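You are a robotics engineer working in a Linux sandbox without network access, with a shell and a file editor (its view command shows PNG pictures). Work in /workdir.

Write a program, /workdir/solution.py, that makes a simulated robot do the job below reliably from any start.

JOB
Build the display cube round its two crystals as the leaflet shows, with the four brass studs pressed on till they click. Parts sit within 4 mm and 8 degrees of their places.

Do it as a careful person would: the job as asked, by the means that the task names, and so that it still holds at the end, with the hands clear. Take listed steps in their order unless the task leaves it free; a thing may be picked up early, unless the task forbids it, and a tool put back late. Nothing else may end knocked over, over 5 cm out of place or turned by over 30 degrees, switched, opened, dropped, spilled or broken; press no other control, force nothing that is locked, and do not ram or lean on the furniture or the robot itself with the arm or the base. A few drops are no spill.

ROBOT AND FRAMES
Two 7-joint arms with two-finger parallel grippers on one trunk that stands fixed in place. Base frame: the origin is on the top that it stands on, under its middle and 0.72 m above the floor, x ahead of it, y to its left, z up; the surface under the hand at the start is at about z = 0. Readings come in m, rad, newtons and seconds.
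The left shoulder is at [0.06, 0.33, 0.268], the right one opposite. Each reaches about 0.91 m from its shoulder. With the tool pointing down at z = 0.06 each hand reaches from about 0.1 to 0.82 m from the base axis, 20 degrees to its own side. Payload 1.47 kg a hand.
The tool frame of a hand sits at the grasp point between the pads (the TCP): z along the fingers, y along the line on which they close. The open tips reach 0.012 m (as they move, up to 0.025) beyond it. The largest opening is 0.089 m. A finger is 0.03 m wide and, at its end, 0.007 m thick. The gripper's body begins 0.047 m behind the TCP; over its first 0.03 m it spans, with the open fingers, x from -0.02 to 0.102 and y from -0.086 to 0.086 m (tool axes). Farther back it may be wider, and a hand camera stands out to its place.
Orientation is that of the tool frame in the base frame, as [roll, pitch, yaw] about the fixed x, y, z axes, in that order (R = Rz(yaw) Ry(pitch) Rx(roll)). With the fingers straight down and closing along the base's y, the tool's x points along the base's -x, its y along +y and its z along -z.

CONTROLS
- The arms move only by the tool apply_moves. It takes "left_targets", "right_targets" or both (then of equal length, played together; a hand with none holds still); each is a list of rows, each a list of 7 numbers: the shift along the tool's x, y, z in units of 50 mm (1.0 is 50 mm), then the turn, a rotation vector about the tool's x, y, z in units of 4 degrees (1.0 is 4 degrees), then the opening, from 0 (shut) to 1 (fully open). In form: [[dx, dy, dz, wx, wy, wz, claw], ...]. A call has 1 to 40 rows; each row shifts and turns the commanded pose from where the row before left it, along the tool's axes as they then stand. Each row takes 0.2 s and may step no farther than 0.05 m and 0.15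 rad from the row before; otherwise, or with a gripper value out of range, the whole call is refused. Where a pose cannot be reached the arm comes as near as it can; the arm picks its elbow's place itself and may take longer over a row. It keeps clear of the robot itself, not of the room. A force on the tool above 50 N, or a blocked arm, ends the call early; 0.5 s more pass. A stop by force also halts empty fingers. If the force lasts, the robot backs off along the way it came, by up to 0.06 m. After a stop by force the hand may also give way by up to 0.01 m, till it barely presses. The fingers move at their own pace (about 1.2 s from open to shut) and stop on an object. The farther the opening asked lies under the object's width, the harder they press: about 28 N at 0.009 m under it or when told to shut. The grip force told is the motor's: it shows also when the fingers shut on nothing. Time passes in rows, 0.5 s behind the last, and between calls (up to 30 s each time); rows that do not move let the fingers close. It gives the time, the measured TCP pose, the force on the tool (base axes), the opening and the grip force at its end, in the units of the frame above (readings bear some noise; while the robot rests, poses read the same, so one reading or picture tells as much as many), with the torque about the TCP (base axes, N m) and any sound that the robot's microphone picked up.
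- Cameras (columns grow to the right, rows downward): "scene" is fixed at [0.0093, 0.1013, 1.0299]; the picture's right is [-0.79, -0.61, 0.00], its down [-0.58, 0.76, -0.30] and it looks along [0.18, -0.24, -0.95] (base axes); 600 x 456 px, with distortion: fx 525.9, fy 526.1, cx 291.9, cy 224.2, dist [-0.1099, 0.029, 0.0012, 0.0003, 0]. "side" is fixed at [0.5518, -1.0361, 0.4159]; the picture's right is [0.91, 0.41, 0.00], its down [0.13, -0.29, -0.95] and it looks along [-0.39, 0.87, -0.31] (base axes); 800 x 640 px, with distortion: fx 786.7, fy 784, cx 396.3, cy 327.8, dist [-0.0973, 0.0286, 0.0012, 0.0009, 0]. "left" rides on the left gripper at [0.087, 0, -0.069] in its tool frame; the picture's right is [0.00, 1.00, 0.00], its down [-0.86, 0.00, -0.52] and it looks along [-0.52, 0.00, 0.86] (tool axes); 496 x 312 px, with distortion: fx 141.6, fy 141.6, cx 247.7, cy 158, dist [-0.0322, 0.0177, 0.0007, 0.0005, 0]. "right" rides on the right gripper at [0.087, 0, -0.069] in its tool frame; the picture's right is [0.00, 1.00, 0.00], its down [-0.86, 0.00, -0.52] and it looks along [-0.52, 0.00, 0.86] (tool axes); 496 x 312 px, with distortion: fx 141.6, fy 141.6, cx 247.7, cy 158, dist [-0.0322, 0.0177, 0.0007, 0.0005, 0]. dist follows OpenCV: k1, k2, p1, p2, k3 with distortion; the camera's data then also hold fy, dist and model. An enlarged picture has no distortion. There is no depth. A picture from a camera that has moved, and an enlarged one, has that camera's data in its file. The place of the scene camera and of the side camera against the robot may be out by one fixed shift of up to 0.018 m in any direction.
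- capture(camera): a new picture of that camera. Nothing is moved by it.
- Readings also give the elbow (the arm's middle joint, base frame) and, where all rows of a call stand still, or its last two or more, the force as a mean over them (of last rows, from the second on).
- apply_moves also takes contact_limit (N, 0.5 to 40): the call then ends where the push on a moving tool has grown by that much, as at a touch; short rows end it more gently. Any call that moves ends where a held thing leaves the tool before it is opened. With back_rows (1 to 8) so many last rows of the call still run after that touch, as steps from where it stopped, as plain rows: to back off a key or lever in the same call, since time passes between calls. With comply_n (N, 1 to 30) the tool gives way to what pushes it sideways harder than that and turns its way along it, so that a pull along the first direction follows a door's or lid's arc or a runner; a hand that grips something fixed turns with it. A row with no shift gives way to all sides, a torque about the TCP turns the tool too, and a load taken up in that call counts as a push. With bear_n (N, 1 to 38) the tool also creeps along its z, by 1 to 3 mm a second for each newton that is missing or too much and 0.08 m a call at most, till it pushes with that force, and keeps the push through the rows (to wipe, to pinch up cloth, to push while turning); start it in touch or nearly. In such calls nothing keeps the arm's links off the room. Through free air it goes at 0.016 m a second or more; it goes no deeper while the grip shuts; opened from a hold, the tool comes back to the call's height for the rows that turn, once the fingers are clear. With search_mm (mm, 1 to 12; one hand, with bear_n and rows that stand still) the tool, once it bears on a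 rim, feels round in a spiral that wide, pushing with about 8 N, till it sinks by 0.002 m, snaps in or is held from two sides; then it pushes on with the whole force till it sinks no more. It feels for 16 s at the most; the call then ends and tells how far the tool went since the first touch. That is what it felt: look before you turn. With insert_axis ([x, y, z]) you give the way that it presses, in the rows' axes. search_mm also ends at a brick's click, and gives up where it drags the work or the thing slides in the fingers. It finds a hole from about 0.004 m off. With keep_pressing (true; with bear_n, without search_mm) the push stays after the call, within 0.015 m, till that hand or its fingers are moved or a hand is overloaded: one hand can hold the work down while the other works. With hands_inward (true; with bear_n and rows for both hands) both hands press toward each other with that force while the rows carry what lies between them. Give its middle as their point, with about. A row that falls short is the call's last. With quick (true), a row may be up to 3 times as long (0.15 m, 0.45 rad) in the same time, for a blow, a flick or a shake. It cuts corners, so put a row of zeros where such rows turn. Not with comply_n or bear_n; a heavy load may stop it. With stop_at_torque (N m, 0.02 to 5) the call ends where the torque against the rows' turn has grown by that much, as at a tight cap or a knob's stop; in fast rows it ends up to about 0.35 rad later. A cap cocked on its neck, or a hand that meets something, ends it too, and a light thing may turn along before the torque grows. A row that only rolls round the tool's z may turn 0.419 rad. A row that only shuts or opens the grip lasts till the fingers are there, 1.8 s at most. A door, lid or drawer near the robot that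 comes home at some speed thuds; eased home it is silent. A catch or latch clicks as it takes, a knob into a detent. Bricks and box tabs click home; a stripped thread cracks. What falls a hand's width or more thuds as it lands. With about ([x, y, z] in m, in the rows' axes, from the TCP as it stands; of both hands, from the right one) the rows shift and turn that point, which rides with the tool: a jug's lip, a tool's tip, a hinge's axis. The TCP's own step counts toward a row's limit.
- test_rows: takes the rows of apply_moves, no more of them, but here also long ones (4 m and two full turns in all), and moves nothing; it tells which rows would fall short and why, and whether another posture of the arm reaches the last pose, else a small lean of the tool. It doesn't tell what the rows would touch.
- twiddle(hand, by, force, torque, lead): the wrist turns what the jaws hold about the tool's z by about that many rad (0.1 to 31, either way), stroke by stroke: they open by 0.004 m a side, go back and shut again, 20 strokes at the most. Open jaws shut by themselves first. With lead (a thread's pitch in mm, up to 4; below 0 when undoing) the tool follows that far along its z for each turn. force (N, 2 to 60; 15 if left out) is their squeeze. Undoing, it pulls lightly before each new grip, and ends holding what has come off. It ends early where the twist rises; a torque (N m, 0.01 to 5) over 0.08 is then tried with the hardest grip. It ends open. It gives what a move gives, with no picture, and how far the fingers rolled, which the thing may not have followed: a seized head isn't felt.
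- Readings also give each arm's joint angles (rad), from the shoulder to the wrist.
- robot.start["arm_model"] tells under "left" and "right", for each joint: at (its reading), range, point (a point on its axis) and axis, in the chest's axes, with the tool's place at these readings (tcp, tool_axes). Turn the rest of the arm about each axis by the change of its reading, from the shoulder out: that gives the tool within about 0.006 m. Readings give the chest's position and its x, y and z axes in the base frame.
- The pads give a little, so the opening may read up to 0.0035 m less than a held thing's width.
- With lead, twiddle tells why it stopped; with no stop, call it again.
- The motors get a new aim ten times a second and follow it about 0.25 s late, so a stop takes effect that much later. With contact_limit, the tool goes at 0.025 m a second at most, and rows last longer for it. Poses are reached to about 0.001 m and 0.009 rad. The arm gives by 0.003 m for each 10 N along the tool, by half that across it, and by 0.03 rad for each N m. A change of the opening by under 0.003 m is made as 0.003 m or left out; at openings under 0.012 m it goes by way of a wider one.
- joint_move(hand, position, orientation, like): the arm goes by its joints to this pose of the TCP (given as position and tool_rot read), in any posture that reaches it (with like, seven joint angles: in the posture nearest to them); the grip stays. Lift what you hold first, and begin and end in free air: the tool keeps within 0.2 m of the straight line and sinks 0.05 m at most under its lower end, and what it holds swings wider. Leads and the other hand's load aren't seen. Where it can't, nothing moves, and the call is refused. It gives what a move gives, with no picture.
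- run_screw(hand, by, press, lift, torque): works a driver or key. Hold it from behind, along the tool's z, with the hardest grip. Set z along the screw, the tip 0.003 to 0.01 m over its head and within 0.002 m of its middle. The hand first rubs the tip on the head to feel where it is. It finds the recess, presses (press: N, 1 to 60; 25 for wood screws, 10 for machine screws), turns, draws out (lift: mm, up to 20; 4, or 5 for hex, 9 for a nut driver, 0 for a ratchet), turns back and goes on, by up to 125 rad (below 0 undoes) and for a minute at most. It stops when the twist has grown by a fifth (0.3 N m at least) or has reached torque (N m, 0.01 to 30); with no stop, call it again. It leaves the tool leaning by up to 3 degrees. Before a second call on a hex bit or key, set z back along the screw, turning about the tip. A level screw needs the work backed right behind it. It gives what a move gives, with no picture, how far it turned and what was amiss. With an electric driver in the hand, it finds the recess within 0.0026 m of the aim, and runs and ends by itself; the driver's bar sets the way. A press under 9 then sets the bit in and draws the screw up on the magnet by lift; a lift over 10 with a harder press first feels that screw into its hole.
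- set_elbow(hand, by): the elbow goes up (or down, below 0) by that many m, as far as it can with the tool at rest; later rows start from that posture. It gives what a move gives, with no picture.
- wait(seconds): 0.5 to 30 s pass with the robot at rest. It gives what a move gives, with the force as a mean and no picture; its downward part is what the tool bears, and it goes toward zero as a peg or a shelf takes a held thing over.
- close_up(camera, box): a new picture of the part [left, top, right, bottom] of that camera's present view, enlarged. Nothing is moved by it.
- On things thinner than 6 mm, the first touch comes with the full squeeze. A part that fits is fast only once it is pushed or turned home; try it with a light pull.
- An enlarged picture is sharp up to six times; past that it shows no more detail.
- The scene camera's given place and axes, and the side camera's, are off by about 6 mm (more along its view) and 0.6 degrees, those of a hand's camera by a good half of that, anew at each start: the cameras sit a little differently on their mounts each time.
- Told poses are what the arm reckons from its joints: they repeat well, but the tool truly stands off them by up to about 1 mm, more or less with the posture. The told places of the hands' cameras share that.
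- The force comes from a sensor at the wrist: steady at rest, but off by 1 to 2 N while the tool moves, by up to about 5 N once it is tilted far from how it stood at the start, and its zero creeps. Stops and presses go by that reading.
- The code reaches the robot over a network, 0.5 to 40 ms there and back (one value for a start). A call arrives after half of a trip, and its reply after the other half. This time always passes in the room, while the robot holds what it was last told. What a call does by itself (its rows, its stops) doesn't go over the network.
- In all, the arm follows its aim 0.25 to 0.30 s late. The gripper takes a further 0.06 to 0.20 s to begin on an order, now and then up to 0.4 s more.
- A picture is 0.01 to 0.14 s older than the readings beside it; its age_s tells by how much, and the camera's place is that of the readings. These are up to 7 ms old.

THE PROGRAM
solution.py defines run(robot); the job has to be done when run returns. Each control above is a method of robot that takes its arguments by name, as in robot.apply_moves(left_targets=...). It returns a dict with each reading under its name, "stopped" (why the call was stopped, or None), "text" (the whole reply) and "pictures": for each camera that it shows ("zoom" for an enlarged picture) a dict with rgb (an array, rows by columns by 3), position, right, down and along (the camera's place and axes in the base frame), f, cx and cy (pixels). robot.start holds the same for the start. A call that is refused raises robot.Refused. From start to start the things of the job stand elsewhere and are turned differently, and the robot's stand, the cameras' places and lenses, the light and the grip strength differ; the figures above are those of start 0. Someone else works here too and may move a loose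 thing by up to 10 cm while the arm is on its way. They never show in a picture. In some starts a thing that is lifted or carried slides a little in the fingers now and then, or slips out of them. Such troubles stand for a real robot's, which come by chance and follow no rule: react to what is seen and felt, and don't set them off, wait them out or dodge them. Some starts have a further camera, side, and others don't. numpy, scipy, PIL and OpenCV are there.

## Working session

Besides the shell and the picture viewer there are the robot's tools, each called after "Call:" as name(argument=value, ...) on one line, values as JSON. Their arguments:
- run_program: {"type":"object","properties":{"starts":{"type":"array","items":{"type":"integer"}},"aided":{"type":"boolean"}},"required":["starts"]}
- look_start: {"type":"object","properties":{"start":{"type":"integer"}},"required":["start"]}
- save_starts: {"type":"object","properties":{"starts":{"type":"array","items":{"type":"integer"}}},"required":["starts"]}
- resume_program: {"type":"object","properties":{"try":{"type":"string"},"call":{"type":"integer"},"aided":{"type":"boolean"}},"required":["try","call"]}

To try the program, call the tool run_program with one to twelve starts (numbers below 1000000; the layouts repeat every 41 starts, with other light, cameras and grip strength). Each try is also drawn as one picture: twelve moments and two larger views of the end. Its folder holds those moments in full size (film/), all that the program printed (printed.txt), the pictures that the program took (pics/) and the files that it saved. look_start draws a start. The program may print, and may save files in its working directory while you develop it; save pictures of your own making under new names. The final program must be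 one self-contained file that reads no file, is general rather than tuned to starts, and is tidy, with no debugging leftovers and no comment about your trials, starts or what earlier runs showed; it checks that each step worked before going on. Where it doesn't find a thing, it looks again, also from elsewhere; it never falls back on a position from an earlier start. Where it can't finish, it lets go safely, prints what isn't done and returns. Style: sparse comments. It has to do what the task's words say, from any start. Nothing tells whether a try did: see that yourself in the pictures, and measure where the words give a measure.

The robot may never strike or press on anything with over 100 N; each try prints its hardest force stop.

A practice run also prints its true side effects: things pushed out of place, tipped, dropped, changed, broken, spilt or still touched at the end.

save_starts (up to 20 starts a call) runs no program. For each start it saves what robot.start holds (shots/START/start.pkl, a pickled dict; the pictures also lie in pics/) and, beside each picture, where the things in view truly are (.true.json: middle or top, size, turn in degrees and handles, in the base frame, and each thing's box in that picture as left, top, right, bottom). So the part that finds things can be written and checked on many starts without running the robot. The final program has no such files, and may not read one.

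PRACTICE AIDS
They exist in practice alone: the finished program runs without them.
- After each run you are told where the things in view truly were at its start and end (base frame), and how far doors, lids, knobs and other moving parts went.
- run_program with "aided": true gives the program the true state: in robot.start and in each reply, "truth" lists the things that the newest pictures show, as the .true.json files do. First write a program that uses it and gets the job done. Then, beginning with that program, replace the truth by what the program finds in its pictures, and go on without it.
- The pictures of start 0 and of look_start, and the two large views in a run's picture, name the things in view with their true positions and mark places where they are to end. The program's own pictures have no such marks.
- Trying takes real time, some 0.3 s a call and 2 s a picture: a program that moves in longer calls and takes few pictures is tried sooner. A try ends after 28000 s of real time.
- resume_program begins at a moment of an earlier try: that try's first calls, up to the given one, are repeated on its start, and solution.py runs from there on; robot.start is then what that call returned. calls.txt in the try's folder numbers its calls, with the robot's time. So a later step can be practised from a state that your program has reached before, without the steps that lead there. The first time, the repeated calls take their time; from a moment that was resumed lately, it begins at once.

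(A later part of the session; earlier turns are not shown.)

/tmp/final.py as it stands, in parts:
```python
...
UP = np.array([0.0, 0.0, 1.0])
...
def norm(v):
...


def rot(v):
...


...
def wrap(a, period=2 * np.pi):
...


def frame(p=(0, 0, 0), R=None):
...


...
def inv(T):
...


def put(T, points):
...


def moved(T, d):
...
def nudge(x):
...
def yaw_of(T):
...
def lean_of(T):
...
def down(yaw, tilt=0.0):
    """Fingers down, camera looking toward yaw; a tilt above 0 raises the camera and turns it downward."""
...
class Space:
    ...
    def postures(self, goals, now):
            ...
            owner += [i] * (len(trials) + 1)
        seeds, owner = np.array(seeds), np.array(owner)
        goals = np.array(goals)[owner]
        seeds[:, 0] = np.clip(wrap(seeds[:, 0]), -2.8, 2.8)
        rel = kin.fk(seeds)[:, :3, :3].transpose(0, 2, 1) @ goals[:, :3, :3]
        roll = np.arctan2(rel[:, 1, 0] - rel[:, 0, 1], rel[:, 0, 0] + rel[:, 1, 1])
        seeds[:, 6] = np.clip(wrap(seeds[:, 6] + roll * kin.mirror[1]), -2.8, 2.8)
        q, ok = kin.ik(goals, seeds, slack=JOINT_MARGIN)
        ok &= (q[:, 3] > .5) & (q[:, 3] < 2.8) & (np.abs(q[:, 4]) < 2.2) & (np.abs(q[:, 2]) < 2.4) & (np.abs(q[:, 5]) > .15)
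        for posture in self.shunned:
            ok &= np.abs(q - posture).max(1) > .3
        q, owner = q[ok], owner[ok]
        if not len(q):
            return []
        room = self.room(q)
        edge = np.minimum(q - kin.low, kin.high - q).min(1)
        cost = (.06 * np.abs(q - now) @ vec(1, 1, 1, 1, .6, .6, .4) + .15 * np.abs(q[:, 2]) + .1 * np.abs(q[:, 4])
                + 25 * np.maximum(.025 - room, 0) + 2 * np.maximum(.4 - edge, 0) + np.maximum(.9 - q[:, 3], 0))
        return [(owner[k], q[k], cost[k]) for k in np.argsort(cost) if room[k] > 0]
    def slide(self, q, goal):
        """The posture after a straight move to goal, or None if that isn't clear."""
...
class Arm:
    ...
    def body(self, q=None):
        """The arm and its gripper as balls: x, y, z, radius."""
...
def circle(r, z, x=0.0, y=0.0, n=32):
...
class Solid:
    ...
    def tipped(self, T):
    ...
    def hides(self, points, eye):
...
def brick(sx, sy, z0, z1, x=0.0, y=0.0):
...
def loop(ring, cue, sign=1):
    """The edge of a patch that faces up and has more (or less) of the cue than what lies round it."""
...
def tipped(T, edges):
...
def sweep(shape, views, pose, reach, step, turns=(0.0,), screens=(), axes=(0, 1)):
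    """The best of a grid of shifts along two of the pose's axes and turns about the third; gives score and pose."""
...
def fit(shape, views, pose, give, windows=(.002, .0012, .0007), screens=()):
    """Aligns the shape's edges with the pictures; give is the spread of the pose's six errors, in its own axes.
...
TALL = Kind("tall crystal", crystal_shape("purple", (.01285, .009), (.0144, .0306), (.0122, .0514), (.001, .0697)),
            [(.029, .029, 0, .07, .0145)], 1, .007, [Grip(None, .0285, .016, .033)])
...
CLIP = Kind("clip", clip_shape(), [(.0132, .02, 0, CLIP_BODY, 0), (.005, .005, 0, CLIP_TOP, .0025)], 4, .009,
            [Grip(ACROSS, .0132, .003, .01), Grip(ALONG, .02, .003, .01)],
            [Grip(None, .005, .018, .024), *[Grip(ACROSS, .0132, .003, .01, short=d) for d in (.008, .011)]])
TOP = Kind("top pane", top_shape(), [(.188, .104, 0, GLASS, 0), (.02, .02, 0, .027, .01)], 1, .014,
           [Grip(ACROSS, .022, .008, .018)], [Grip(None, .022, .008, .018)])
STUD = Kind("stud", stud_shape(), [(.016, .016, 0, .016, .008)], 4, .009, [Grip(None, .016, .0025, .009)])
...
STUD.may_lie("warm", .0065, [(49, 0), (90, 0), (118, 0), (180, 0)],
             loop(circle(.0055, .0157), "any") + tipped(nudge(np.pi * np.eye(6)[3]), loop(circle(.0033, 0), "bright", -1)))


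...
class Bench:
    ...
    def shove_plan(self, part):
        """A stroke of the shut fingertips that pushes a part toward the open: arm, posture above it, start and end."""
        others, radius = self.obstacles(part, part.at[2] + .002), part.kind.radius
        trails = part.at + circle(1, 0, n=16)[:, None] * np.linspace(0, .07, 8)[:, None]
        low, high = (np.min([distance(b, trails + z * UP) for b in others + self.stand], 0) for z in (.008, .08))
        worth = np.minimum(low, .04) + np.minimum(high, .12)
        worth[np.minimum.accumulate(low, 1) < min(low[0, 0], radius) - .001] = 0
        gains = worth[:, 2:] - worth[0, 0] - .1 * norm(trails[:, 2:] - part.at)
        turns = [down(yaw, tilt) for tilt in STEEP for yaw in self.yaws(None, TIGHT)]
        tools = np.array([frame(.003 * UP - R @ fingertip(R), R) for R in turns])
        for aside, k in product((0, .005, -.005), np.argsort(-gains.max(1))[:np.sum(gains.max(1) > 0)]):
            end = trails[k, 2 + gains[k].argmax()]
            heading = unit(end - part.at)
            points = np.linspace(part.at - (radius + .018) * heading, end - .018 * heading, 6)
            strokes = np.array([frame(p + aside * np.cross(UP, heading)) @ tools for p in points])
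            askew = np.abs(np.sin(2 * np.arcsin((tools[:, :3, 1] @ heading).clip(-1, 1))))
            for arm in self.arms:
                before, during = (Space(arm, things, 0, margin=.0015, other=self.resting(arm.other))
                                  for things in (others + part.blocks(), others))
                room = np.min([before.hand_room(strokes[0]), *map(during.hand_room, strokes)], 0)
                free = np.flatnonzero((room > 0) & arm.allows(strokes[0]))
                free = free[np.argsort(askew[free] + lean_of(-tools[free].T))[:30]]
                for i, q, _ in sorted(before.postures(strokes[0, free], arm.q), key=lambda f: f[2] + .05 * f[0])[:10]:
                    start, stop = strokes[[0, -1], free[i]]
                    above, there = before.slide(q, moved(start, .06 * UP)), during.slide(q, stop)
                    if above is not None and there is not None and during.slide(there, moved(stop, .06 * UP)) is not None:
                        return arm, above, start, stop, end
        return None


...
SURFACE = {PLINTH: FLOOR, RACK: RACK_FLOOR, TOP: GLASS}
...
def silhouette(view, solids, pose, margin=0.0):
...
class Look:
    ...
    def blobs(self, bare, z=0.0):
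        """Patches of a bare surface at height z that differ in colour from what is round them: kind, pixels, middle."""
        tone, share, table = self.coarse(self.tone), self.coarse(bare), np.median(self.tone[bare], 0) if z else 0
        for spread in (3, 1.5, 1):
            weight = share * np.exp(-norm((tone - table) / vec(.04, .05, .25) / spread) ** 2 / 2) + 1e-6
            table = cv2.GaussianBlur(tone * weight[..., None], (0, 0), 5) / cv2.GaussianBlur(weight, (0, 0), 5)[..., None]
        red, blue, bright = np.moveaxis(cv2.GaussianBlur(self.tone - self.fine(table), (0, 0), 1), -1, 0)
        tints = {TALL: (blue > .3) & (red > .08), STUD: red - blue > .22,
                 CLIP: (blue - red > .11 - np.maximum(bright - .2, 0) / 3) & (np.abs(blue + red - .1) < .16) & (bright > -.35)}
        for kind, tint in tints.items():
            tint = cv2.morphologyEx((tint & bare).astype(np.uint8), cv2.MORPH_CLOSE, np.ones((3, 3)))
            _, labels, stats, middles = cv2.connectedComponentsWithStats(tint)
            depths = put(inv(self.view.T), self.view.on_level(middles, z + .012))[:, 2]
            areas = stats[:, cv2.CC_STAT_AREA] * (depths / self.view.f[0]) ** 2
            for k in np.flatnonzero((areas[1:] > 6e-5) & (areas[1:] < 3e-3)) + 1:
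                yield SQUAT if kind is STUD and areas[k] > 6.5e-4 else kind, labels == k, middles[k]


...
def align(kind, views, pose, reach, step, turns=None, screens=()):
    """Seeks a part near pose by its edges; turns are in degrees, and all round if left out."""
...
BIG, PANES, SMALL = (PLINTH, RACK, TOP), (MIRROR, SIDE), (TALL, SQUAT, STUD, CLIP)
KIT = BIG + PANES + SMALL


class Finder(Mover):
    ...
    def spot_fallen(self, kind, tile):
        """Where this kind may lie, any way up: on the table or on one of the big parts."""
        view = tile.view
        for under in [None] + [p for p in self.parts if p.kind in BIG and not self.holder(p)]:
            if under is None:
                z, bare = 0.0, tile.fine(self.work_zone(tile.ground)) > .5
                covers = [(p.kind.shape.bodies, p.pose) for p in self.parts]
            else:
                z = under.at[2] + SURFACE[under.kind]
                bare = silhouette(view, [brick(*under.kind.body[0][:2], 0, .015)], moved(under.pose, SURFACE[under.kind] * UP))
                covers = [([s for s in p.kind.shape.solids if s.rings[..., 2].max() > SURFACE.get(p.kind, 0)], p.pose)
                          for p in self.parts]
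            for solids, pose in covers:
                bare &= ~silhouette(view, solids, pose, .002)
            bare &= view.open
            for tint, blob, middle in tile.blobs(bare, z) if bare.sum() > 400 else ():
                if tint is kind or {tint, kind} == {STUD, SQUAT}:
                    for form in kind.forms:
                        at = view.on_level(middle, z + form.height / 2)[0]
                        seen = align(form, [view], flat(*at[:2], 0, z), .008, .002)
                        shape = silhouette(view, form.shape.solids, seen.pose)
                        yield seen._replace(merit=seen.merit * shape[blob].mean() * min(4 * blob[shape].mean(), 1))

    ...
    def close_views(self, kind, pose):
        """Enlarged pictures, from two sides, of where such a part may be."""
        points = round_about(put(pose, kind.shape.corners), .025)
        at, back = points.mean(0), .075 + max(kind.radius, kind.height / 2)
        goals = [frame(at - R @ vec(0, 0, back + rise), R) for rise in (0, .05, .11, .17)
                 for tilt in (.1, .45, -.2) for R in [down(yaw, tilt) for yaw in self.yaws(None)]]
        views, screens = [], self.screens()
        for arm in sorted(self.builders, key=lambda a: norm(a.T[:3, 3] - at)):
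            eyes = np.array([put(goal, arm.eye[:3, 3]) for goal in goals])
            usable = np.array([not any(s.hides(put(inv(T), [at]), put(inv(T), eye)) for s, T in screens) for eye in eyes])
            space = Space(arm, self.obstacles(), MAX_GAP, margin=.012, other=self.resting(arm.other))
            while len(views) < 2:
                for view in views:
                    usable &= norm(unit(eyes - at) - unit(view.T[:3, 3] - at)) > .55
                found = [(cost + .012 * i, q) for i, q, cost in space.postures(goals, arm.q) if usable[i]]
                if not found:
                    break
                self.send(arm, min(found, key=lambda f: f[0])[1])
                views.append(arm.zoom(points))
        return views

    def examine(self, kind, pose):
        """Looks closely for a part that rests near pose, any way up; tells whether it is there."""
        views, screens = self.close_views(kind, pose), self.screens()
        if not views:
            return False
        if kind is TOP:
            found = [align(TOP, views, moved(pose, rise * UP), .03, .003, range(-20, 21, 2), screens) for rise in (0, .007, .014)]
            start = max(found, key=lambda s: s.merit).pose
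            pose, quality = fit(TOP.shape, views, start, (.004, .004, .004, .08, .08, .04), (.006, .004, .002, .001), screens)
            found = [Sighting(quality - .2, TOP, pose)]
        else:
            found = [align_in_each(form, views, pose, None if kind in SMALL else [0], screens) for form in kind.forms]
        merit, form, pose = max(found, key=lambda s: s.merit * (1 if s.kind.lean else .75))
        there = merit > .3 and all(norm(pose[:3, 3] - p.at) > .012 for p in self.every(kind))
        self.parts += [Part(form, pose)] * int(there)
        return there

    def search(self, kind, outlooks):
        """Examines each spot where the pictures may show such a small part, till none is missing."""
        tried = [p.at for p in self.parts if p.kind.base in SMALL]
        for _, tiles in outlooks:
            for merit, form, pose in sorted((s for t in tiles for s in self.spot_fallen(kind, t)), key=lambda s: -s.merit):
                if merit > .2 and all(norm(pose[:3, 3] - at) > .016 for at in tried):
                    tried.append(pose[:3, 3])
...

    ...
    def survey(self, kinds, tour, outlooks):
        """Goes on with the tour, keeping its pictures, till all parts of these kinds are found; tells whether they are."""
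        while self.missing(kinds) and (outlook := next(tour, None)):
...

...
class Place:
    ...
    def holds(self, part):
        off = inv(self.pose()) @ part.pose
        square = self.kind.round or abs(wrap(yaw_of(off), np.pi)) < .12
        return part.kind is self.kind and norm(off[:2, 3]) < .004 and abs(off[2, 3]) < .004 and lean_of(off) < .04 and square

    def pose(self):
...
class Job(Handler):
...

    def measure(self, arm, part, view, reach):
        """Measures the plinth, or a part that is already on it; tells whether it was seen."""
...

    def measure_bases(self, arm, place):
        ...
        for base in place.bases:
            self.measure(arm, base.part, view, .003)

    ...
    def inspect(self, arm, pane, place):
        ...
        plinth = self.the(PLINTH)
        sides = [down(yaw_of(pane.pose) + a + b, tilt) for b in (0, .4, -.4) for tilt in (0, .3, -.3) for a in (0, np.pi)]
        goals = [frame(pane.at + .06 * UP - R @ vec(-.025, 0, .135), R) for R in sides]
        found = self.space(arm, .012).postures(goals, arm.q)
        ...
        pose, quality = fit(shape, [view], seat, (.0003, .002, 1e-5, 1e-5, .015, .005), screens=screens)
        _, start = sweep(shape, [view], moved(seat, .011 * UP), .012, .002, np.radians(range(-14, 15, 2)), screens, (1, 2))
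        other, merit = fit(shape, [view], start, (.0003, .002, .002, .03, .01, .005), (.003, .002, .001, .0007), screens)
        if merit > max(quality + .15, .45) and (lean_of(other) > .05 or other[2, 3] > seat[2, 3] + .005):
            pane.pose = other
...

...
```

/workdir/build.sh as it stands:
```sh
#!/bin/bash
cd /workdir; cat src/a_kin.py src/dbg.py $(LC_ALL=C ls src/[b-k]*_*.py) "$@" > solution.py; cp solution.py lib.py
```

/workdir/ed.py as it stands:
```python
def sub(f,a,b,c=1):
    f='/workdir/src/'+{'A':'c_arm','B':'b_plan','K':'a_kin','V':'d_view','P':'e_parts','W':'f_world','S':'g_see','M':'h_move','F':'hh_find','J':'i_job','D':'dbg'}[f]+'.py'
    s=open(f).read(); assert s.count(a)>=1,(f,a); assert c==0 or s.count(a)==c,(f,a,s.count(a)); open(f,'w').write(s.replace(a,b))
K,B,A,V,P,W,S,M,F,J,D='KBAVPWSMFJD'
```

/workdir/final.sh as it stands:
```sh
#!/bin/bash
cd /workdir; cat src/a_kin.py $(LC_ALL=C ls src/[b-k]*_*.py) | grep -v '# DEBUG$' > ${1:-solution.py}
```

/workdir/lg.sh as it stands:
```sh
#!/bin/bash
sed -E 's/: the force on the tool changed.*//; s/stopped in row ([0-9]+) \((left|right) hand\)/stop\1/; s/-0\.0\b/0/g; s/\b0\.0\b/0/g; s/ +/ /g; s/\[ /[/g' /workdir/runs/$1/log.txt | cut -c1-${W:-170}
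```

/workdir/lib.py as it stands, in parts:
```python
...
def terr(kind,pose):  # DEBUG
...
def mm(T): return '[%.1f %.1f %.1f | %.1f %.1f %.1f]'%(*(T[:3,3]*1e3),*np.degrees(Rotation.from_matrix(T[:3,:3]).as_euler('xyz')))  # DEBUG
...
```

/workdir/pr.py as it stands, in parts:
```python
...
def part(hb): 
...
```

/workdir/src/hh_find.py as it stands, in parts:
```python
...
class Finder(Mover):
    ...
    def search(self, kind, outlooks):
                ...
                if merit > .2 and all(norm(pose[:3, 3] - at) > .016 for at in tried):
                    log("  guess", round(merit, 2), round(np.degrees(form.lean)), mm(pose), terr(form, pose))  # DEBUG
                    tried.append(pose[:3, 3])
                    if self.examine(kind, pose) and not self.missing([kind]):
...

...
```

```bash
cd /workdir && python3 - <<'E'
from ed import *
sub(B,'''        ok &= (q[:, 3] > .5) & (q[:, 3] < 2.8) & (np.abs(q[:, 4]) < 2.2) & (np.abs(q[:, 2]) < 2.4) & (np.abs(q[:, 5]) > .15)
''','''        ok &= (q[:, 3] > .5) & (q[:, 3] < 2.8)
        ok &= (np.abs(q[:, 2]) < 2.4) & (np.abs(q[:, 4]) < 2.2) & (np.abs(q[:, 5]) > .15)
''')
sub(P,'''             loop(circle(.0055, .0157), "any") + tipped(nudge(np.pi * np.eye(6)[3]), loop(circle(.0033, 0), "bright", -1)))''',
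'''             loop(circle(.0055, .0157), "any")
             + tipped(frame(R=rot([np.pi, 0, 0])), loop(circle(.0033, 0), "bright", -1)))''')
sub(W,'''                    if above is not None and there is not None and during.slide(there, moved(stop, .06 * UP)) is not None:
                        return''','''                    if above is None or there is None:
                        continue
                    if during.slide(there, moved(stop, .06 * UP)) is not None:
                        return''')
sub(S,'''            table = cv2.GaussianBlur(tone * weight[..., None], (0, 0), 5) / cv2.GaussianBlur(weight, (0, 0), 5)[..., None]
''','''            total = cv2.GaussianBlur(weight, (0, 0), 5)[..., None]
            table = cv2.GaussianBlur(tone * weight[..., None], (0, 0), 5) / total
''')
sub(S,'''        tints = {TALL: (blue > .3) & (red > .08), STUD: red - blue > .22,
                 CLIP: (blue - red > .11 - np.maximum(bright - .2, 0) / 3) & (np.abs(blue + red - .1) < .16) & (bright > -.35)}
''','''        cool = (blue - red > .11 - np.maximum(bright - .2, 0) / 3) & (np.abs(blue + red - .1) < .16)
        tints = {TALL: (blue > .3) & (red > .08), STUD: red - blue > .22, CLIP: cool & (bright > -.35)}
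''')
sub(F,'''                bare = silhouette(view, [brick(*under.kind.body[0][:2], 0, .015)], moved(under.pose, SURFACE[under.kind] * UP))
''','''                layer = brick(*under.kind.body[0][:2], 0, .015)
                bare = silhouette(view, [layer], moved(under.pose, SURFACE[under.kind] * UP))
''')
sub(F,'''            usable = np.array([not any(s.hides(put(inv(T), [at]), put(inv(T), eye)) for s, T in screens) for eye in eyes])
''','''            usable = np.array([not any(s.hides(put(inv(T), [at]), put(inv(T), eye)) for s, T in screens)
                               for eye in eyes])
''')
sub(F,'''            found = [align(TOP, views, moved(pose, rise * UP), .03, .003, range(-20, 21, 2), screens) for rise in (0, .007, .014)]
            start = max(found, key=lambda s: s.merit).pose
            pose, quality = fit(TOP.shape, views, start, (.004, .004, .004, .08, .08, .04), (.006, .004, .002, .001), screens)
''','''            found = [align(TOP, views, moved(pose, rise * UP), .03, .003, range(-20, 21, 2), screens)
                     for rise in (0, .007, .014)]
            start, give = max(found, key=lambda s: s.merit).pose, (.004, .004, .004, .08, .08, .04)
            pose, quality = fit(TOP.shape, views, start, give, (.006, .004, .002, .001), screens)
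''')
sub(F,'''            for merit, form, pose in sorted((s for t in tiles for s in self.spot_fallen(kind, t)), key=lambda s: -s.merit):
''','''            guesses = [guess for tile in tiles for guess in self.spot_fallen(kind, tile)]
            for merit, _, pose in sorted(guesses, key=lambda s: -s.merit):
''')
sub(F,'''round(np.degrees(form.lean)), mm(pose), terr(form, pose))  # DEBUG
                    tried''','''round(np.degrees(_.lean)), mm(pose), terr(_, pose))  # DEBUG
                    tried''')
sub(F,'''"""Goes on with the tour, keeping its pictures, till all parts of these kinds are found; tells whether they are."""''','''"""Goes on with the tour, keeping its pictures; tells whether all parts of these kinds are then found."""''')
sub(F,'''KIT = BIG + PANES + SMALL
''','')
sub(J,'''        square = self.kind.round or abs(wrap(yaw_of(off), np.pi)) < .12
        return part.kind is self.kind and norm(off[:2, 3]) < .004 and abs(off[2, 3]) < .004 and lean_of(off) < .04 and square
''','''        square = lean_of(off) < .04 and (self.kind.round or abs(wrap(yaw_of(off), np.pi)) < .12)
        return part.kind is self.kind and norm(off[:2, 3]) < .004 and abs(off[2, 3]) < .004 and square
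''')
sub(J,'''        sides = [down(yaw_of(pane.pose) + a + b, tilt) for b in (0, .4, -.4) for tilt in (0, .3, -.3) for a in (0, np.pi)]
''','''        sides = [down(yaw_of(pane.pose) + askew + side, tilt)
                 for askew, tilt, side in product((0, .4, -.4), (0, .3, -.3), (0, np.pi))]
''')
sub(J,'''        _, start = sweep(shape, [view], moved(seat, .011 * UP), .012, .002, np.radians(range(-14, 15, 2)), screens, (1, 2))
        other, merit = fit(shape, [view], start, (.0003, .002, .002, .03, .01, .005), (.003, .002, .001, .0007), screens)
''','''        turns, give = np.radians(range(-14, 15, 2)), (.0003, .002, .002, .03, .01, .005)
        _, start = sweep(shape, [view], moved(seat, .011 * UP), .012, .002, turns, screens, (1, 2))
        other, merit = fit(shape, [view], start, give, (.003, .002, .001, .0007), screens)
''')
sub(J,'def measure(self, arm, part, view, reach):','def measure(self, part, view, reach):')
sub(J,'self.measure(arm, ','self.measure(',0)
E
grep -n "KIT" src/*.py *.py | grep -v "^lib\|^solution" | head; ./final.sh /tmp/final.py; python3 lint.py /tmp/final.py; ./build.sh; python3 -c "import lib"; cp -r src src_bak4
```

```text
ex.py:4:KN={k.name.replace(' ','_'):k for k in KIT}
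ex2.py:4:KN={k.name.replace(' ','_'):k for k in KIT}
ex3.py:4:KN={k.name.replace(' ','_'):k for k in KIT}
fr.py:5:    return [k.name for k in b.missing(KIT)],' '.join('%s%.0f%s'%(p.kind.name[:2],e*1e3,'/%.0f'%(a*57.3) if a>.04 else '') for p,(e,a) in zip(b.parts,err))
ld.py:3:K={k.name.replace(' ','_'):k for k in KIT}
ld2.py:3:K={k.name.replace(' ','_'):k for k in KIT}
unused sweep score 804
unused sweep count 804
unused def run
```

Call:
run_program(starts=[148,151,153,155,158,159,149,150,152,154])

```text
start 148: the program ran to its end; ended at 518 s after 482 calls; force stops 0; side effects: none; picture: runs/034_start148/film.png
truly, at the start (base frame, m): cube plinth middle [0.235, 0.073, 0.02], turned -176.0 degrees; tall crystal middle [0.348, -0.088, 0.035], turned -25.0 degrees; squat crystal middle [0.032, 0.206, 0.022], turned -15.0 degrees; mirror pane middle [0.397, 0.295, 0.066], turned -89.0 degrees; side pane middle [0.246, 0.333, 0.065], turned -89.0 degrees; side pane middle [0.248, 0.253, 0.065], turned -89.0 degrees; chrome clip middle [0.079, -0.013, 0.015], turned 32.0 degrees; chrome clip middle [0.217, -0.347, 0.015], turned 70.0 degrees; chrome clip middle [0.081, -0.131, 0.015], turned -129.0 degrees; chrome clip middle [0.17, -0.353, 0.015], turned -52.0 degrees; top pane middle [0.353, -0.266, 0.014], turned -104.0 degrees; brass stud middle [0.178, -0.129, 0.008], turned 58.0 degrees; brass stud middle [0.188, -0.052, 0.008], turned -28.0 degrees; brass stud middle [-0.022, -0.27, 0.008], turned -10.0 degrees; brass stud middle [0.228, -0.189, 0.008], turned 121.0 degrees; display cube leaflet middle [0.541, 0.033, 0.133], turned -90.0 degrees
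truly, at the end (base frame, m): cube plinth middle [0.235, 0.073, 0.02], turned -176.0 degrees; tall crystal middle [0.266, 0.082, 0.053], turned 68.0 degrees; squat crystal middle [0.204, 0.078, 0.04], turned 108.0 degrees; mirror pane middle [0.238, 0.017, 0.074], turned -176.0 degrees; side pane middle [0.246, 0.333, 0.065], turned -89.0 degrees; side pane middle [0.25, 0.211, 0.021], turned -89.0 degrees; chrome clip middle [0.079, -0.013, 0.015], turned 32.0 degrees; chrome clip middle [0.217, -0.347, 0.015], turned 70.0 degrees; chrome clip middle [0.081, -0.131, 0.015], turned -129.0 degrees; chrome clip middle [0.17, -0.353, 0.015], turned -52.0 degrees; top pane middle [0.353, -0.266, 0.014], turned -104.0 degrees; brass stud middle [0.178, -0.129, 0.008], turned 58.0 degrees; brass stud middle [0.188, -0.052, 0.008], turned -28.0 degrees; brass stud middle [-0.022, -0.27, 0.008], turned -10.0 degrees; brass stud middle [0.228, -0.189, 0.008], turned 121.0 degrees; short branch middle [0.182, -0.718, 0.037], turned 90.0 degrees
stopped: can't find the side pane
not done: side pane, side pane, clip, clip, clip, clip, top pane, stud, stud, stud, stud

start 151: the program ran to its end; ended at 824 s after 605 calls; force stops 0; side effects: none; picture: runs/034_start151/film.png
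truly, at the start (base frame, m): cube plinth middle [0.184, 0.062, 0.02], turned -67.0 degrees; tall crystal middle [0.452, 0.155, 0.035], turned 146.0 degrees; squat crystal middle [0.328, 0.143, 0.022], turned 63.0 degrees; mirror pane middle [0.414, 0.351, 0.066], turned -110.0 degrees; side pane middle [0.287, 0.44, 0.065], turned -110.0 degrees; side pane middle [0.259, 0.365, 0.065], turned -110.0 degrees; chrome clip middle [0.367, 0.07, 0.015], turned 11.0 degrees; chrome clip middle [0.186, -0.099, 0.015], turned 73.0 degrees; chrome clip middle [0.265, -0.206, 0.015], turned -103.0 degrees; chrome clip middle [0.171, -0.203, 0.015], turned 5.0 degrees; top pane middle [0.394, -0.235, 0.014], turned -78.0 degrees; brass stud middle [0.366, -0.042, 0.008], turned -32.0 degrees; brass stud middle [0.116, -0.182, 0.008], turned -87.0 degrees; brass stud middle [0.422, 0.102, 0.008], turned -44.0 degrees; brass stud middle [0.255, -0.145, 0.008], turned -139.0 degrees; display cube leaflet middle [0.596, 0.1, 0.133], turned -90.0 degrees
truly, at the end (base frame, m): cube plinth middle [0.184, 0.062, 0.02], turned -67.0 degrees; tall crystal middle [0.165, 0.087, 0.053], turned 138.0 degrees; squat crystal middle [0.189, 0.029, 0.04], turned 86.0 degrees; mirror pane middle [0.235, 0.084, 0.074], turned 113.0 degrees; side pane middle [0.214, -0.01, 0.073], turned 113.0 degrees; side pane middle [0.154, 0.134, 0.073], turned -67.0 degrees; chrome clip middle [0.183, 0.146, 0.133], turned 113.0 degrees; chrome clip middle [0.125, 0.121, 0.133], turned 113.0 degrees; chrome clip middle [0.243, 0.003, 0.133], turned -68.0 degrees; chrome clip middle [0.184, -0.021, 0.133], turned -68.0 degrees; top pane middle [0.184, 0.063, 0.148], turned -67.0 degrees; brass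 stud middle [0.125, 0.121, 0.147], turned -40.0 degrees; brass stud middle [0.184, -0.021, 0.147], turned 146.0 degrees; brass stud middle [0.183, 0.146, 0.147], turned -50.0 degrees; brass stud middle [0.243, 0.003, 0.147], turned -116.0 degrees; short branch middle [0.232, -0.668, 0.037], turned 90.0 degrees
the cube is built

start 153: the program ran to its end; ended at 844 s after 602 calls; force stops 0; side effects: none; picture: runs/034_start153/film.png
truly, at the start (base frame, m): cube plinth middle [0.254, 0.045, 0.02], turned 87.0 degrees; tall crystal middle [0.171, 0.216, 0.035], turned -134.0 degrees; squat crystal middle [0.425, 0.136, 0.022], turned -168.0 degrees; mirror pane middle [0.444, 0.381, 0.066], turned -86.0 degrees; side pane middle [0.292, 0.41, 0.065], turned -86.0 degrees; side pane middle [0.297, 0.33, 0.065], turned -86.0 degrees; chrome clip middle [0.143, 0.112, 0.015], turned -85.0 degrees; chrome clip middle [0.197, -0.299, 0.015], turned 167.0 degrees; chrome clip middle [0.244, -0.092, 0.015], turned 94.0 degrees; chrome clip middle [0.16, -0.195, 0.015], turned -7.0 degrees; top pane middle [0.483, -0.235, 0.014], turned 11.0 degrees; brass stud middle [0.178, -0.157, 0.008], turned 178.0 degrees; brass stud middle [0.383, 0.06, 0.008], turned 47.0 degrees; brass stud middle [0.37, -0.095, 0.008], turned -46.0 degrees; brass stud middle [0.288, -0.248, 0.008], turned 26.0 degrees; display cube leaflet middle [0.596, 0.1, 0.133], turned -90.0 degrees
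truly, at the end (base frame, m): cube plinth middle [0.254, 0.045, 0.02], turned 87.0 degrees; tall crystal middle [0.259, 0.013, 0.053], turned -17.0 degrees; squat crystal middle [0.263, 0.075, 0.04], turned -171.0 degrees; mirror pane middle [0.198, 0.048, 0.074], turned -93.0 degrees; side pane middle [0.259, 0.123, 0.073], turned -93.0 degrees; side pane middle [0.249, -0.033, 0.073], turned 87.0 degrees; chrome clip middle [0.217, -0.032, 0.133], turned 87.0 degrees; chrome clip middle [0.291, 0.121, 0.133], turned 87.0 degrees; chrome clip middle [0.282, -0.035, 0.133], turned 87.0 degrees; chrome clip middle [0.227, 0.124, 0.133], turned -93.0 degrees; top pane middle [0.253, 0.045, 0.148], turned 87.0 degrees; brass stud middle [0.217, -0.032, 0.147], turned 84.0 degrees; brass stud middle [0.227, 0.124, 0.147], turned 43.0 degrees; brass stud middle [0.282, -0.035, 0.147], turned -48.0 degrees; brass stud middle [0.291, 0.121, 0.147], turned 52.0 degrees; short branch middle [0.232, -0.668, 0.037], turned 90.0 degrees
the cube is built

start 155: the program ran to its end; ended at 875 s after 611 calls; force stops 0; side effects: none; picture: runs/034_start155/film.png
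truly, at the start (base frame, m): cube plinth middle [0.322, 0.32, 0.02], turned -87.0 degrees; tall crystal middle [0.144, 0.214, 0.035], turned -39.0 degrees; squat crystal middle [0.436, 0.296, 0.022], turned 173.0 degrees; mirror pane middle [0.32, 0.573, 0.066], turned -84.0 degrees; side pane middle [0.166, 0.597, 0.065], turned -84.0 degrees; side pane middle [0.174, 0.518, 0.065], turned -84.0 degrees; chrome clip middle [0.218, 0.312, 0.015], turned -111.0 degrees; chrome clip middle [0.135, -0.025, 0.015], turned 102.0 degrees; chrome clip middle [0.205, 0.178, 0.015], turned -175.0 degrees; chrome clip middle [0.11, 0.093, 0.015], turned 176.0 degrees; top pane middle [0.355, -0.035, 0.014], turned 174.0 degrees; brass stud middle [0.364, 0.169, 0.008], turned 57.0 degrees; brass stud middle [0.405, 0.065, 0.008], turned -65.0 degrees; brass stud middle [0.184, 0.049, 0.008], turned 119.0 degrees; brass stud middle [0.285, 0.106, 0.008], turned -21.0 degrees; pane holder middle [0.22, 0.563, 0.014], turned -84.0 degrees
truly, at the end (base frame, m): cube plinth middle [0.322, 0.32, 0.02], turned -87.0 degrees; tall crystal middle [0.313, 0.351, 0.053], turned 82.0 degrees; squat crystal middle [0.315, 0.288, 0.04], turned -95.0 degrees; mirror pane middle [0.378, 0.323, 0.074], turned -87.0 degrees; side pane middle [0.326, 0.243, 0.073], turned -87.0 degrees; side pane middle [0.317, 0.398, 0.073], turned -87.0 degrees; chrome clip middle [0.358, 0.244, 0.133], turned 93.0 degrees; chrome clip middle [0.349, 0.4, 0.133], turned 93.0 degrees; chrome clip middle [0.295, 0.241, 0.133], turned -87.0 degrees; chrome clip middle [0.285, 0.396, 0.133], turned -88.0 degrees; top pane middle [0.321, 0.32, 0.148], turned -87.0 degrees; brass stud middle [0.285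, 0.396, 0.147], turned 88.0 degrees; brass stud middle [0.295, 0.241, 0.147], turned -32.0 degrees; brass stud middle [0.358, 0.244, 0.147], turned 122.0 degrees; brass stud middle [0.349, 0.4, 0.147], turned 43.0 degrees; short branch middle [0.232, -0.552, 0.037], turned -90.0 degrees
the cube is built

start 158: the program ran to its end; ended at 995 s after 681 calls; force stops 0; side effects: none; picture: runs/034_start158/film.png
truly, at the start (base frame, m): cube plinth middle [0.262, -0.05, 0.02], turned -90.0 degrees; tall crystal middle [0.411, 0.016, 0.035], turned 20.0 degrees; squat crystal middle [0.13, -0.065, 0.022], turned -166.0 degrees; mirror pane middle [0.397, 0.212, 0.066], turned -88.0 degrees; side pane middle [0.246, 0.248, 0.065], turned -88.0 degrees; side pane middle [0.249, 0.168, 0.065], turned -88.0 degrees; chrome clip middle [0.212, -0.29, 0.015], turned 13.0 degrees; chrome clip middle [0.337, -0.18, 0.015], turned -68.0 degrees; chrome clip middle [0.15, -0.327, 0.015], turned 71.0 degrees; chrome clip middle [0.253, -0.193, 0.015], turned 173.0 degrees; top pane middle [0.339, -0.327, 0.014], turned 74.0 degrees; brass stud middle [0.147, -0.138, 0.008], turned 85.0 degrees; brass stud middle [0.138, 0.009, 0.008], turned 77.0 degrees; brass stud middle [-0.012, -0.143, 0.008], turned 4.0 degrees; brass stud middle [0.401, -0.076, 0.008], turned -138.0 degrees; display cube leaflet middle [0.546, -0.05, 0.133], turned -90.0 degrees
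truly, at the end (base frame, m): cube plinth middle [0.262, -0.05, 0.02], turned -90.0 degrees; tall crystal middle [0.253, -0.019, 0.053], turned -71.0 degrees; squat crystal middle [0.254, -0.081, 0.04], turned 104.0 degrees; mirror pane middle [0.318, -0.05, 0.074], turned -90.0 degrees; side pane middle [0.262, -0.128, 0.073], turned -90.0 degrees; side pane middle [0.262, 0.028, 0.073], turned -90.0 degrees; chrome clip middle [0.23, -0.128, 0.133], turned -90.0 degrees; chrome clip middle [0.293, 0.028, 0.133], turned -90.0 degrees; chrome clip middle [0.293, -0.128, 0.133], turned -91.0 degrees; chrome clip middle [0.229, 0.027, 0.133], turned -90.0 degrees; top pane middle [0.261, -0.051, 0.148], turned 90.0 degrees; brass stud middle [0.229, 0.027, 0.147], turned -128.0 degrees; brass stud middle [0.293, -0.128, 0.147], turned 84.0 degrees; brass stud middle [0.23, -0.128, 0.147], turned 92.0 degrees; brass stud middle [0.293, 0.028, 0.147], turned -138.0 degrees
the cube is built

start 159: the program ran to its end; ended at 862 s after 637 calls; force stops 0; side effects: none; picture: runs/034_start159/film.png
truly, at the start (base frame, m): cube plinth middle [0.295, 0.225, 0.02], turned -96.0 degrees; tall crystal middle [0.431, 0.235, 0.035], turned -10.0 degrees; squat crystal middle [0.422, 0.099, 0.022], turned 178.0 degrees; mirror pane middle [0.346, 0.478, 0.066], turned -92.0 degrees; side pane middle [0.198, 0.525, 0.065], turned -92.0 degrees; side pane middle [0.194, 0.445, 0.065], turned -92.0 degrees; chrome clip middle [0.161, 0.139, 0.015], turned 129.0 degrees; chrome clip middle [0.394, -0.18, 0.015], turned 106.0 degrees; chrome clip middle [0.408, 0.158, 0.015], turned -89.0 degrees; chrome clip middle [0.229, -0.133, 0.015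], turned -14.0 degrees; top pane middle [0.403, -0.049, 0.014], turned -108.0 degrees; brass stud middle [0.285, -0.003, 0.008], turned -74.0 degrees; brass stud middle [0.223, -0.048, 0.008], turned 110.0 degrees; brass stud middle [0.16, 0.291, 0.008], turned 28.0 degrees; brass stud middle [0.454, 0.172, 0.008], turned 110.0 degrees; display cube leaflet middle [0.596, 0.2, 0.133], turned -90.0 degrees
truly, at the end (base frame, m): cube plinth middle [0.295, 0.225, 0.02], turned -96.0 degrees; tall crystal middle [0.289, 0.256, 0.053], turned -46.0 degrees; squat crystal middle [0.283, 0.196, 0.04], turned 172.0 degrees; mirror pane middle [0.35, 0.22, 0.074], turned -96.0 degrees; side pane middle [0.287, 0.148, 0.073], turned -96.0 degrees; side pane middle [0.302, 0.303, 0.073], turned -96.0 degrees; chrome clip middle [0.334, 0.299, 0.133], turned 84.0 degrees; chrome clip middle [0.319, 0.144, 0.133], turned 84.0 degrees; chrome clip middle [0.27, 0.306, 0.133], turned -96.0 degrees; chrome clip middle [0.256, 0.15, 0.133], turned -96.0 degrees; top pane middle [0.295, 0.226, 0.148], turned -95.0 degrees; brass stud middle [0.334, 0.299, 0.147], turned -53.0 degrees; brass stud middle [0.256, 0.15, 0.147], turned 101.0 degrees; brass stud middle [0.319, 0.144, 0.147], turned 140.0 degrees; brass stud middle [0.27, 0.306, 0.147], turned 130.0 degrees; short branch middle [0.232, -0.652, 0.037], turned -90.0 degrees
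the cube is built

start 149: the program ran to its end; ended at 845 s after 608 calls; force stops 0; side effects: none; picture: runs/034_start149/film.png
truly, at the start (base frame, m): cube plinth middle [0.294, 0.3, 0.02], turned -111.0 degrees; tall crystal middle [0.461, 0.099, 0.035], turned 94.0 degrees; squat crystal middle [0.434, 0.243, 0.022], turned 67.0 degrees; mirror pane middle [0.32, 0.625, 0.066], turned -64.0 degrees; side pane middle [0.167, 0.595, 0.065], turned -64.0 degrees; side pane middle [0.203, 0.523, 0.065], turned -64.0 degrees; chrome clip middle [0.127, 0.194, 0.015], turned 175.0 degrees; chrome clip middle [0.264, 0.139, 0.015], turned 57.0 degrees; chrome clip middle [0.214, 0.148, 0.015], turned -65.0 degrees; chrome clip middle [0.267, 0.05, 0.015], turned 126.0 degrees; top pane middle [0.461, -0.06, 0.014], turned -44.0 degrees; brass stud middle [0.333, 0.158, 0.008], turned -94.0 degrees; brass stud middle [0.107, -0.016, 0.008], turned 66.0 degrees; brass stud middle [0.438, 0.17, 0.008], turned 164.0 degrees; brass stud middle [0.308, 0.032, 0.008], turned -113.0 degrees; display cube leaflet middle [0.596, 0.3, 0.133], turned -90.0 degrees
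truly, at the end (base frame, m): cube plinth middle [0.294, 0.3, 0.02], turned -111.0 degrees; tall crystal middle [0.297, 0.332, 0.053], turned -17.0 degrees; squat crystal middle [0.276, 0.274, 0.04], turned 76.0 degrees; mirror pane middle [0.347, 0.28, 0.074], turned -111.0 degrees; side pane middle [0.267, 0.227, 0.073], turned -111.0 degrees; side pane middle [0.321, 0.373, 0.073], turned -111.0 degrees; chrome clip middle [0.297, 0.216, 0.133], turned 69.0 degrees; chrome clip middle [0.291, 0.385, 0.133], turned 69.0 degrees; chrome clip middle [0.237, 0.238, 0.133], turned 70.0 degrees; chrome clip middle [0.352, 0.362, 0.133], turned -111.0 degrees; top pane middle [0.294, 0.3, 0.148], turned -111.0 degrees; brass stud middle [0.237, 0.238, 0.147], turned 125.0 degrees; brass stud middle [0.297, 0.216, 0.147], turned 137.0 degrees; brass stud middle [0.291, 0.385, 0.147], turned -155.0 degrees; brass stud middle [0.352, 0.362, 0.147], turned -43.0 degrees; short branch middle [0.232, -0.552, 0.037], turned -90.0 degrees
the cube is built

start 150: the program ran to its end; ended at 1020 s after 694 calls; force stops 0; side effects: none; picture: runs/034_start150/film.png
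truly, at the start (base frame, m): cube plinth middle [0.265, -0.174, 0.02], turned -87.0 degrees; tall crystal middle [0.401, -0.254, 0.035], turned -32.0 degrees; squat crystal middle [0.394, -0.08, 0.022], turned 95.0 degrees; mirror pane middle [0.31, 0.153, 0.066], turned -73.0 degrees; side pane middle [0.154, 0.148, 0.065], turned -73.0 degrees; side pane middle [0.177, 0.071, 0.065], turned -73.0 degrees; chrome clip middle [0.085, -0.095, 0.015], turned 161.0 degrees; chrome clip middle [0.179, -0.518, 0.015], turned -165.0 degrees; chrome clip middle [0.058, -0.454, 0.015], turned -171.0 degrees; chrome clip middle [0.148, -0.19, 0.015], turned -66.0 degrees; top pane middle [0.365, -0.39, 0.014], turned -91.0 degrees; brass stud middle [0.002, -0.458, 0.008], turned -5.0 degrees; brass stud middle [0.389, -0.128, 0.008], turned 103.0 degrees; brass stud middle [0.183, -0.377, 0.008], turned -108.0 degrees; brass stud middle [0.089, -0.179, 0.008], turned 126.0 degrees; display cube leaflet middle [0.541, -0.151, 0.133], turned -90.0 degrees
truly, at the end (base frame, m): cube plinth middle [0.265, -0.174, 0.02], turned -87.0 degrees; tall crystal middle [0.255, -0.144, 0.053], turned 61.0 degrees; squat crystal middle [0.259, -0.206, 0.04], turned 128.0 degrees; mirror pane middle [0.321, -0.171, 0.074], turned -87.0 degrees; side pane middle [0.268, -0.252, 0.073], turned -87.0 degrees; side pane middle [0.261, -0.096, 0.073], turned -87.0 degrees; chrome clip middle [0.228, -0.098, 0.133], turned -88.0 degrees; chrome clip middle [0.236, -0.253, 0.133], turned -87.0 degrees; chrome clip middle [0.3, -0.25, 0.133], turned -87.0 degrees; chrome clip middle [0.292, -0.095, 0.133], turned -87.0 degrees; top pane middle [0.263, -0.174, 0.148], turned -87.0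 degrees; brass stud middle [0.3, -0.25, 0.147], turned 148.0 degrees; brass stud middle [0.228, -0.098, 0.147], turned 136.0 degrees; brass stud middle [0.236, -0.253, 0.147], turned 16.0 degrees; brass stud middle [0.292, -0.095, 0.147], turned 101.0 degrees
the cube is built

start 152: the program ran to its end; ended at 892 s after 624 calls; force stops 0; side effects: none; picture: runs/034_start152/film.png
truly, at the start (base frame, m): cube plinth middle [0.33, -0.026, 0.02], turned -90.0 degrees; tall crystal middle [0.17, 0.001, 0.035], turned 101.0 degrees; squat crystal middle [0.443, 0.058, 0.022], turned -8.0 degrees; mirror pane middle [0.369, 0.253, 0.066], turned -114.0 degrees; side pane middle [0.248, 0.35, 0.065], turned -114.0 degrees; side pane middle [0.216, 0.276, 0.065], turned -114.0 degrees; chrome clip middle [0.201, 0.123, 0.015], turned -171.0 degrees; chrome clip middle [0.149, -0.203, 0.015], turned -66.0 degrees; chrome clip middle [0.24, -0.385, 0.015], turned 137.0 degrees; chrome clip middle [0.229, -0.173, 0.015], turned 119.0 degrees; top pane middle [0.42, -0.286, 0.014], turned 88.0 degrees; brass stud middle [0.199, -0.068, 0.008], turned -74.0 degrees; brass stud middle [0.084, -0.011, 0.008], turned 170.0 degrees; brass stud middle [0.286, -0.186, 0.008], turned -83.0 degrees; brass stud middle [0.445, -0.132, 0.008], turned -110.0 degrees; pane holder middle [0.277, 0.293, 0.014], turned -114.0 degrees
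truly, at the end (base frame, m): cube plinth middle [0.33, -0.026, 0.02], turned -90.0 degrees; tall crystal middle [0.323, 0.005, 0.053], turned 41.0 degrees; squat crystal middle [0.322, -0.056, 0.04], turned -103.0 degrees; mirror pane middle [0.386, -0.026, 0.074], turned -90.0 degrees; side pane middle [0.33, -0.104, 0.073], turned 90.0 degrees; side pane middle [0.33, 0.052, 0.073], turned -90.0 degrees; chrome clip middle [0.298, 0.052, 0.133], turned 89.0 degrees; chrome clip middle [0.298, -0.103, 0.133], turned 90.0 degrees; chrome clip middle [0.362, -0.104, 0.133], turned 88.0 degrees; chrome clip middle [0.362, 0.052, 0.133], turned 90.0 degrees; top pane middle [0.329, -0.025, 0.148], turned 90.0 degrees; brass stud middle [0.298, 0.052, 0.147], turned -78.0 degrees; brass stud middle [0.298, -0.103, 0.147], turned -132.0 degrees; brass stud middle [0.362, -0.104, 0.147], turned -84.0 degrees; brass stud middle [0.362, 0.052, 0.147], turned -85.0 degrees; short branch middle [0.232, -0.768, 0.037], turned 90.0 degrees
the cube is built

start 154: the program ran to its end; ended at 951 s after 661 calls; force stops 0; side effects: none; picture: runs/034_start154/film.png
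truly, at the start (base frame, m): cube plinth middle [0.214, 0.117, 0.02], turned -117.0 degrees; tall crystal middle [0.413, -0.089, 0.035], turned 81.0 degrees; squat crystal middle [0.483, 0.334, 0.022], turned 119.0 degrees; mirror pane middle [0.401, 0.394, 0.066], turned -87.0 degrees; side pane middle [0.249, 0.428, 0.065], turned -87.0 degrees; side pane middle [0.253, 0.348, 0.065], turned -87.0 degrees; chrome clip middle [0.403, 0.095, 0.015], turned 147.0 degrees; chrome clip middle [0.253, -0.206, 0.015], turned 174.0 degrees; chrome clip middle [0.171, -0.329, 0.015], turned -4.0 degrees; chrome clip middle [0.145, -0.213, 0.015], turned -10.0 degrees; top pane middle [0.382, -0.212, 0.014], turned -180.0 degrees; brass stud middle [0.202, -0.1, 0.008], turned 38.0 degrees; brass stud middle [0.218, -0.159, 0.008], turned 140.0 degrees; brass stud middle [0.267, -0.062, 0.008], turned -145.0 degrees; brass stud middle [0.075, -0.113, 0.008], turned 71.0 degrees; display cube leaflet middle [0.561, 0.079, 0.133], turned -91.0 degrees
truly, at the end (base frame, m): cube plinth middle [0.214, 0.117, 0.02], turned -117.0 degrees; tall crystal middle [0.221, 0.148, 0.053], turned -37.0 degrees; squat crystal middle [0.193, 0.092, 0.04], turned -88.0 degrees; mirror pane middle [0.264, 0.091, 0.074], turned -117.0 degrees; side pane middle [0.179, 0.047, 0.073], turned -117.0 degrees; side pane middle [0.25, 0.186, 0.073], turned -117.0 degrees; chrome clip middle [0.222, 0.2, 0.133], turned 63.0 degrees; chrome clip middle [0.278, 0.171, 0.133], turned 63.0 degrees; chrome clip middle [0.208, 0.033, 0.133], turned -117.0 degrees; chrome clip middle [0.151, 0.062, 0.133], turned -117.0 degrees; top pane middle [0.215, 0.117, 0.148], turned -118.0 degrees;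 brass stud middle [0.278, 0.171, 0.147], turned 71.0 degrees; brass stud middle [0.208, 0.033, 0.147], turned 143.0 degrees; brass stud middle [0.222, 0.2, 0.147], turned 127.0 degrees; brass stud middle [0.151, 0.062, 0.147], turned 16.0 degrees; short branch middle [0.232, -0.668, 0.037], turned 90.0 degrees
the cube is built
```

```bash
cd /workdir; W=170 ./lg.sh 034_start148 | grep -B8 -A6 "DROPPED"; for r in runs/034_*; do echo $r $(grep -c MISSED $r/log.txt) $(grep -E "DROPPED|LOST" $r/log.txt | cut -c1-50 | tr '\n' ';') $(grep "turn \[" $r/log.txt | head -1); done
```

```text
pick side pane 0 right 0 0.005 0.016 [] 239.5
SWING OFF None [0.8419 0.1252 0.0008 1.4592 -0.0668 1.1684 1.0352] [0.812 0.124 0.038 1.463 -0.072 1.166 1.042]
 sight side pane [251.5 253.9 10.0 | 0 0 -89.7] off [-2.2 0 0 | 0 0 0.2] 0.83 0.94 
 gap 0.0048 [0.5 -0.8 -0.1] [-0.3 0.1 0.2 | 0.1 0.1 0.1] None
 grip [-0.3 0 0 | 0 0 0] 0.63 
 lifted 0.0048 [0.7 0. -0.7] None
 heard: thud
SWING OFF stopped (right hand): the held thing left the tool; the commanded pose is now the measured one [1.0151 0.0212 0. 1.945 0. 1.1754 2.5217] [1.065 0.124 0. 1.813 0
 DROPPED side pane [307.6 118.6 257.0 | -179.9 0.2 -67.4] stopped (right hand): the held thing left the tool; the commanded pose is now the measured one
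LOST the side pane is not where it was
 TRUTH side pane []
outlook left [345.5 287.9 382.3 | -165.7 -0.2 179.8] 2 8 275.9
outlook right [340.7 25.5 379.7 | -165.6 -0.3 89.2] 7 2 284.2
outlook right [339.4 -104.0 379.1 | -165.6 -0.2 89.1] 7 1 287.8
outlook left [224.6 26.5 382.5 | -165.5 0 -90.3] 7 1 296.1
runs/034_start148 0 DROPPED side pane [307.6 118.6 257.0 | -179.9 0.;LOST the side pane is not where it was;
runs/034_start149 0 turn [-0.3 -0.6 0.5 | 0.2 -0.0 0.1] 0.74
runs/034_start150 0 turn [-0.4 -0.1 0.5 | 0.2 0.1 0.1] 0.84
runs/034_start151 0 turn [0.3 -0.2 1.1 | -0.1 -0.1 -0.2] 0.83
runs/034_start152 1 turn [-0.2 0.0 0.4 | 0.3 -0.0 -0.1] 0.93
runs/034_start153 0 turn [-0.2 -0.0 1.0 | 0.1 -0.1 0.1] 0.89
runs/034_start154 0 LOST the squat crystal is not where it was; turn [-0.4 0.5 0.5 | -0.0 0.1 -0.5] 0.79
runs/034_start155 0 turn [0.7 0.3 0.6 | -0.1 -0.3 0.2] 0.82
runs/034_start158 1 LOST the top pane is not where it was; DROPPED top pane [404.9 -378.6 90.2 | -180.0 0.1;LOST the top pane is not where it was; DROPPED top pane [406.3 -378.8 85.9 | -179.9 0.0;LOST the top pane is not where it was; turn [-0.1 -0.3 0.7 | 0.2 0.3 0.2] 0.89
runs/034_start159 0 turn [-0.1 0.0 1.4 | 0.1 -0.0 0.2] 0.86
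```

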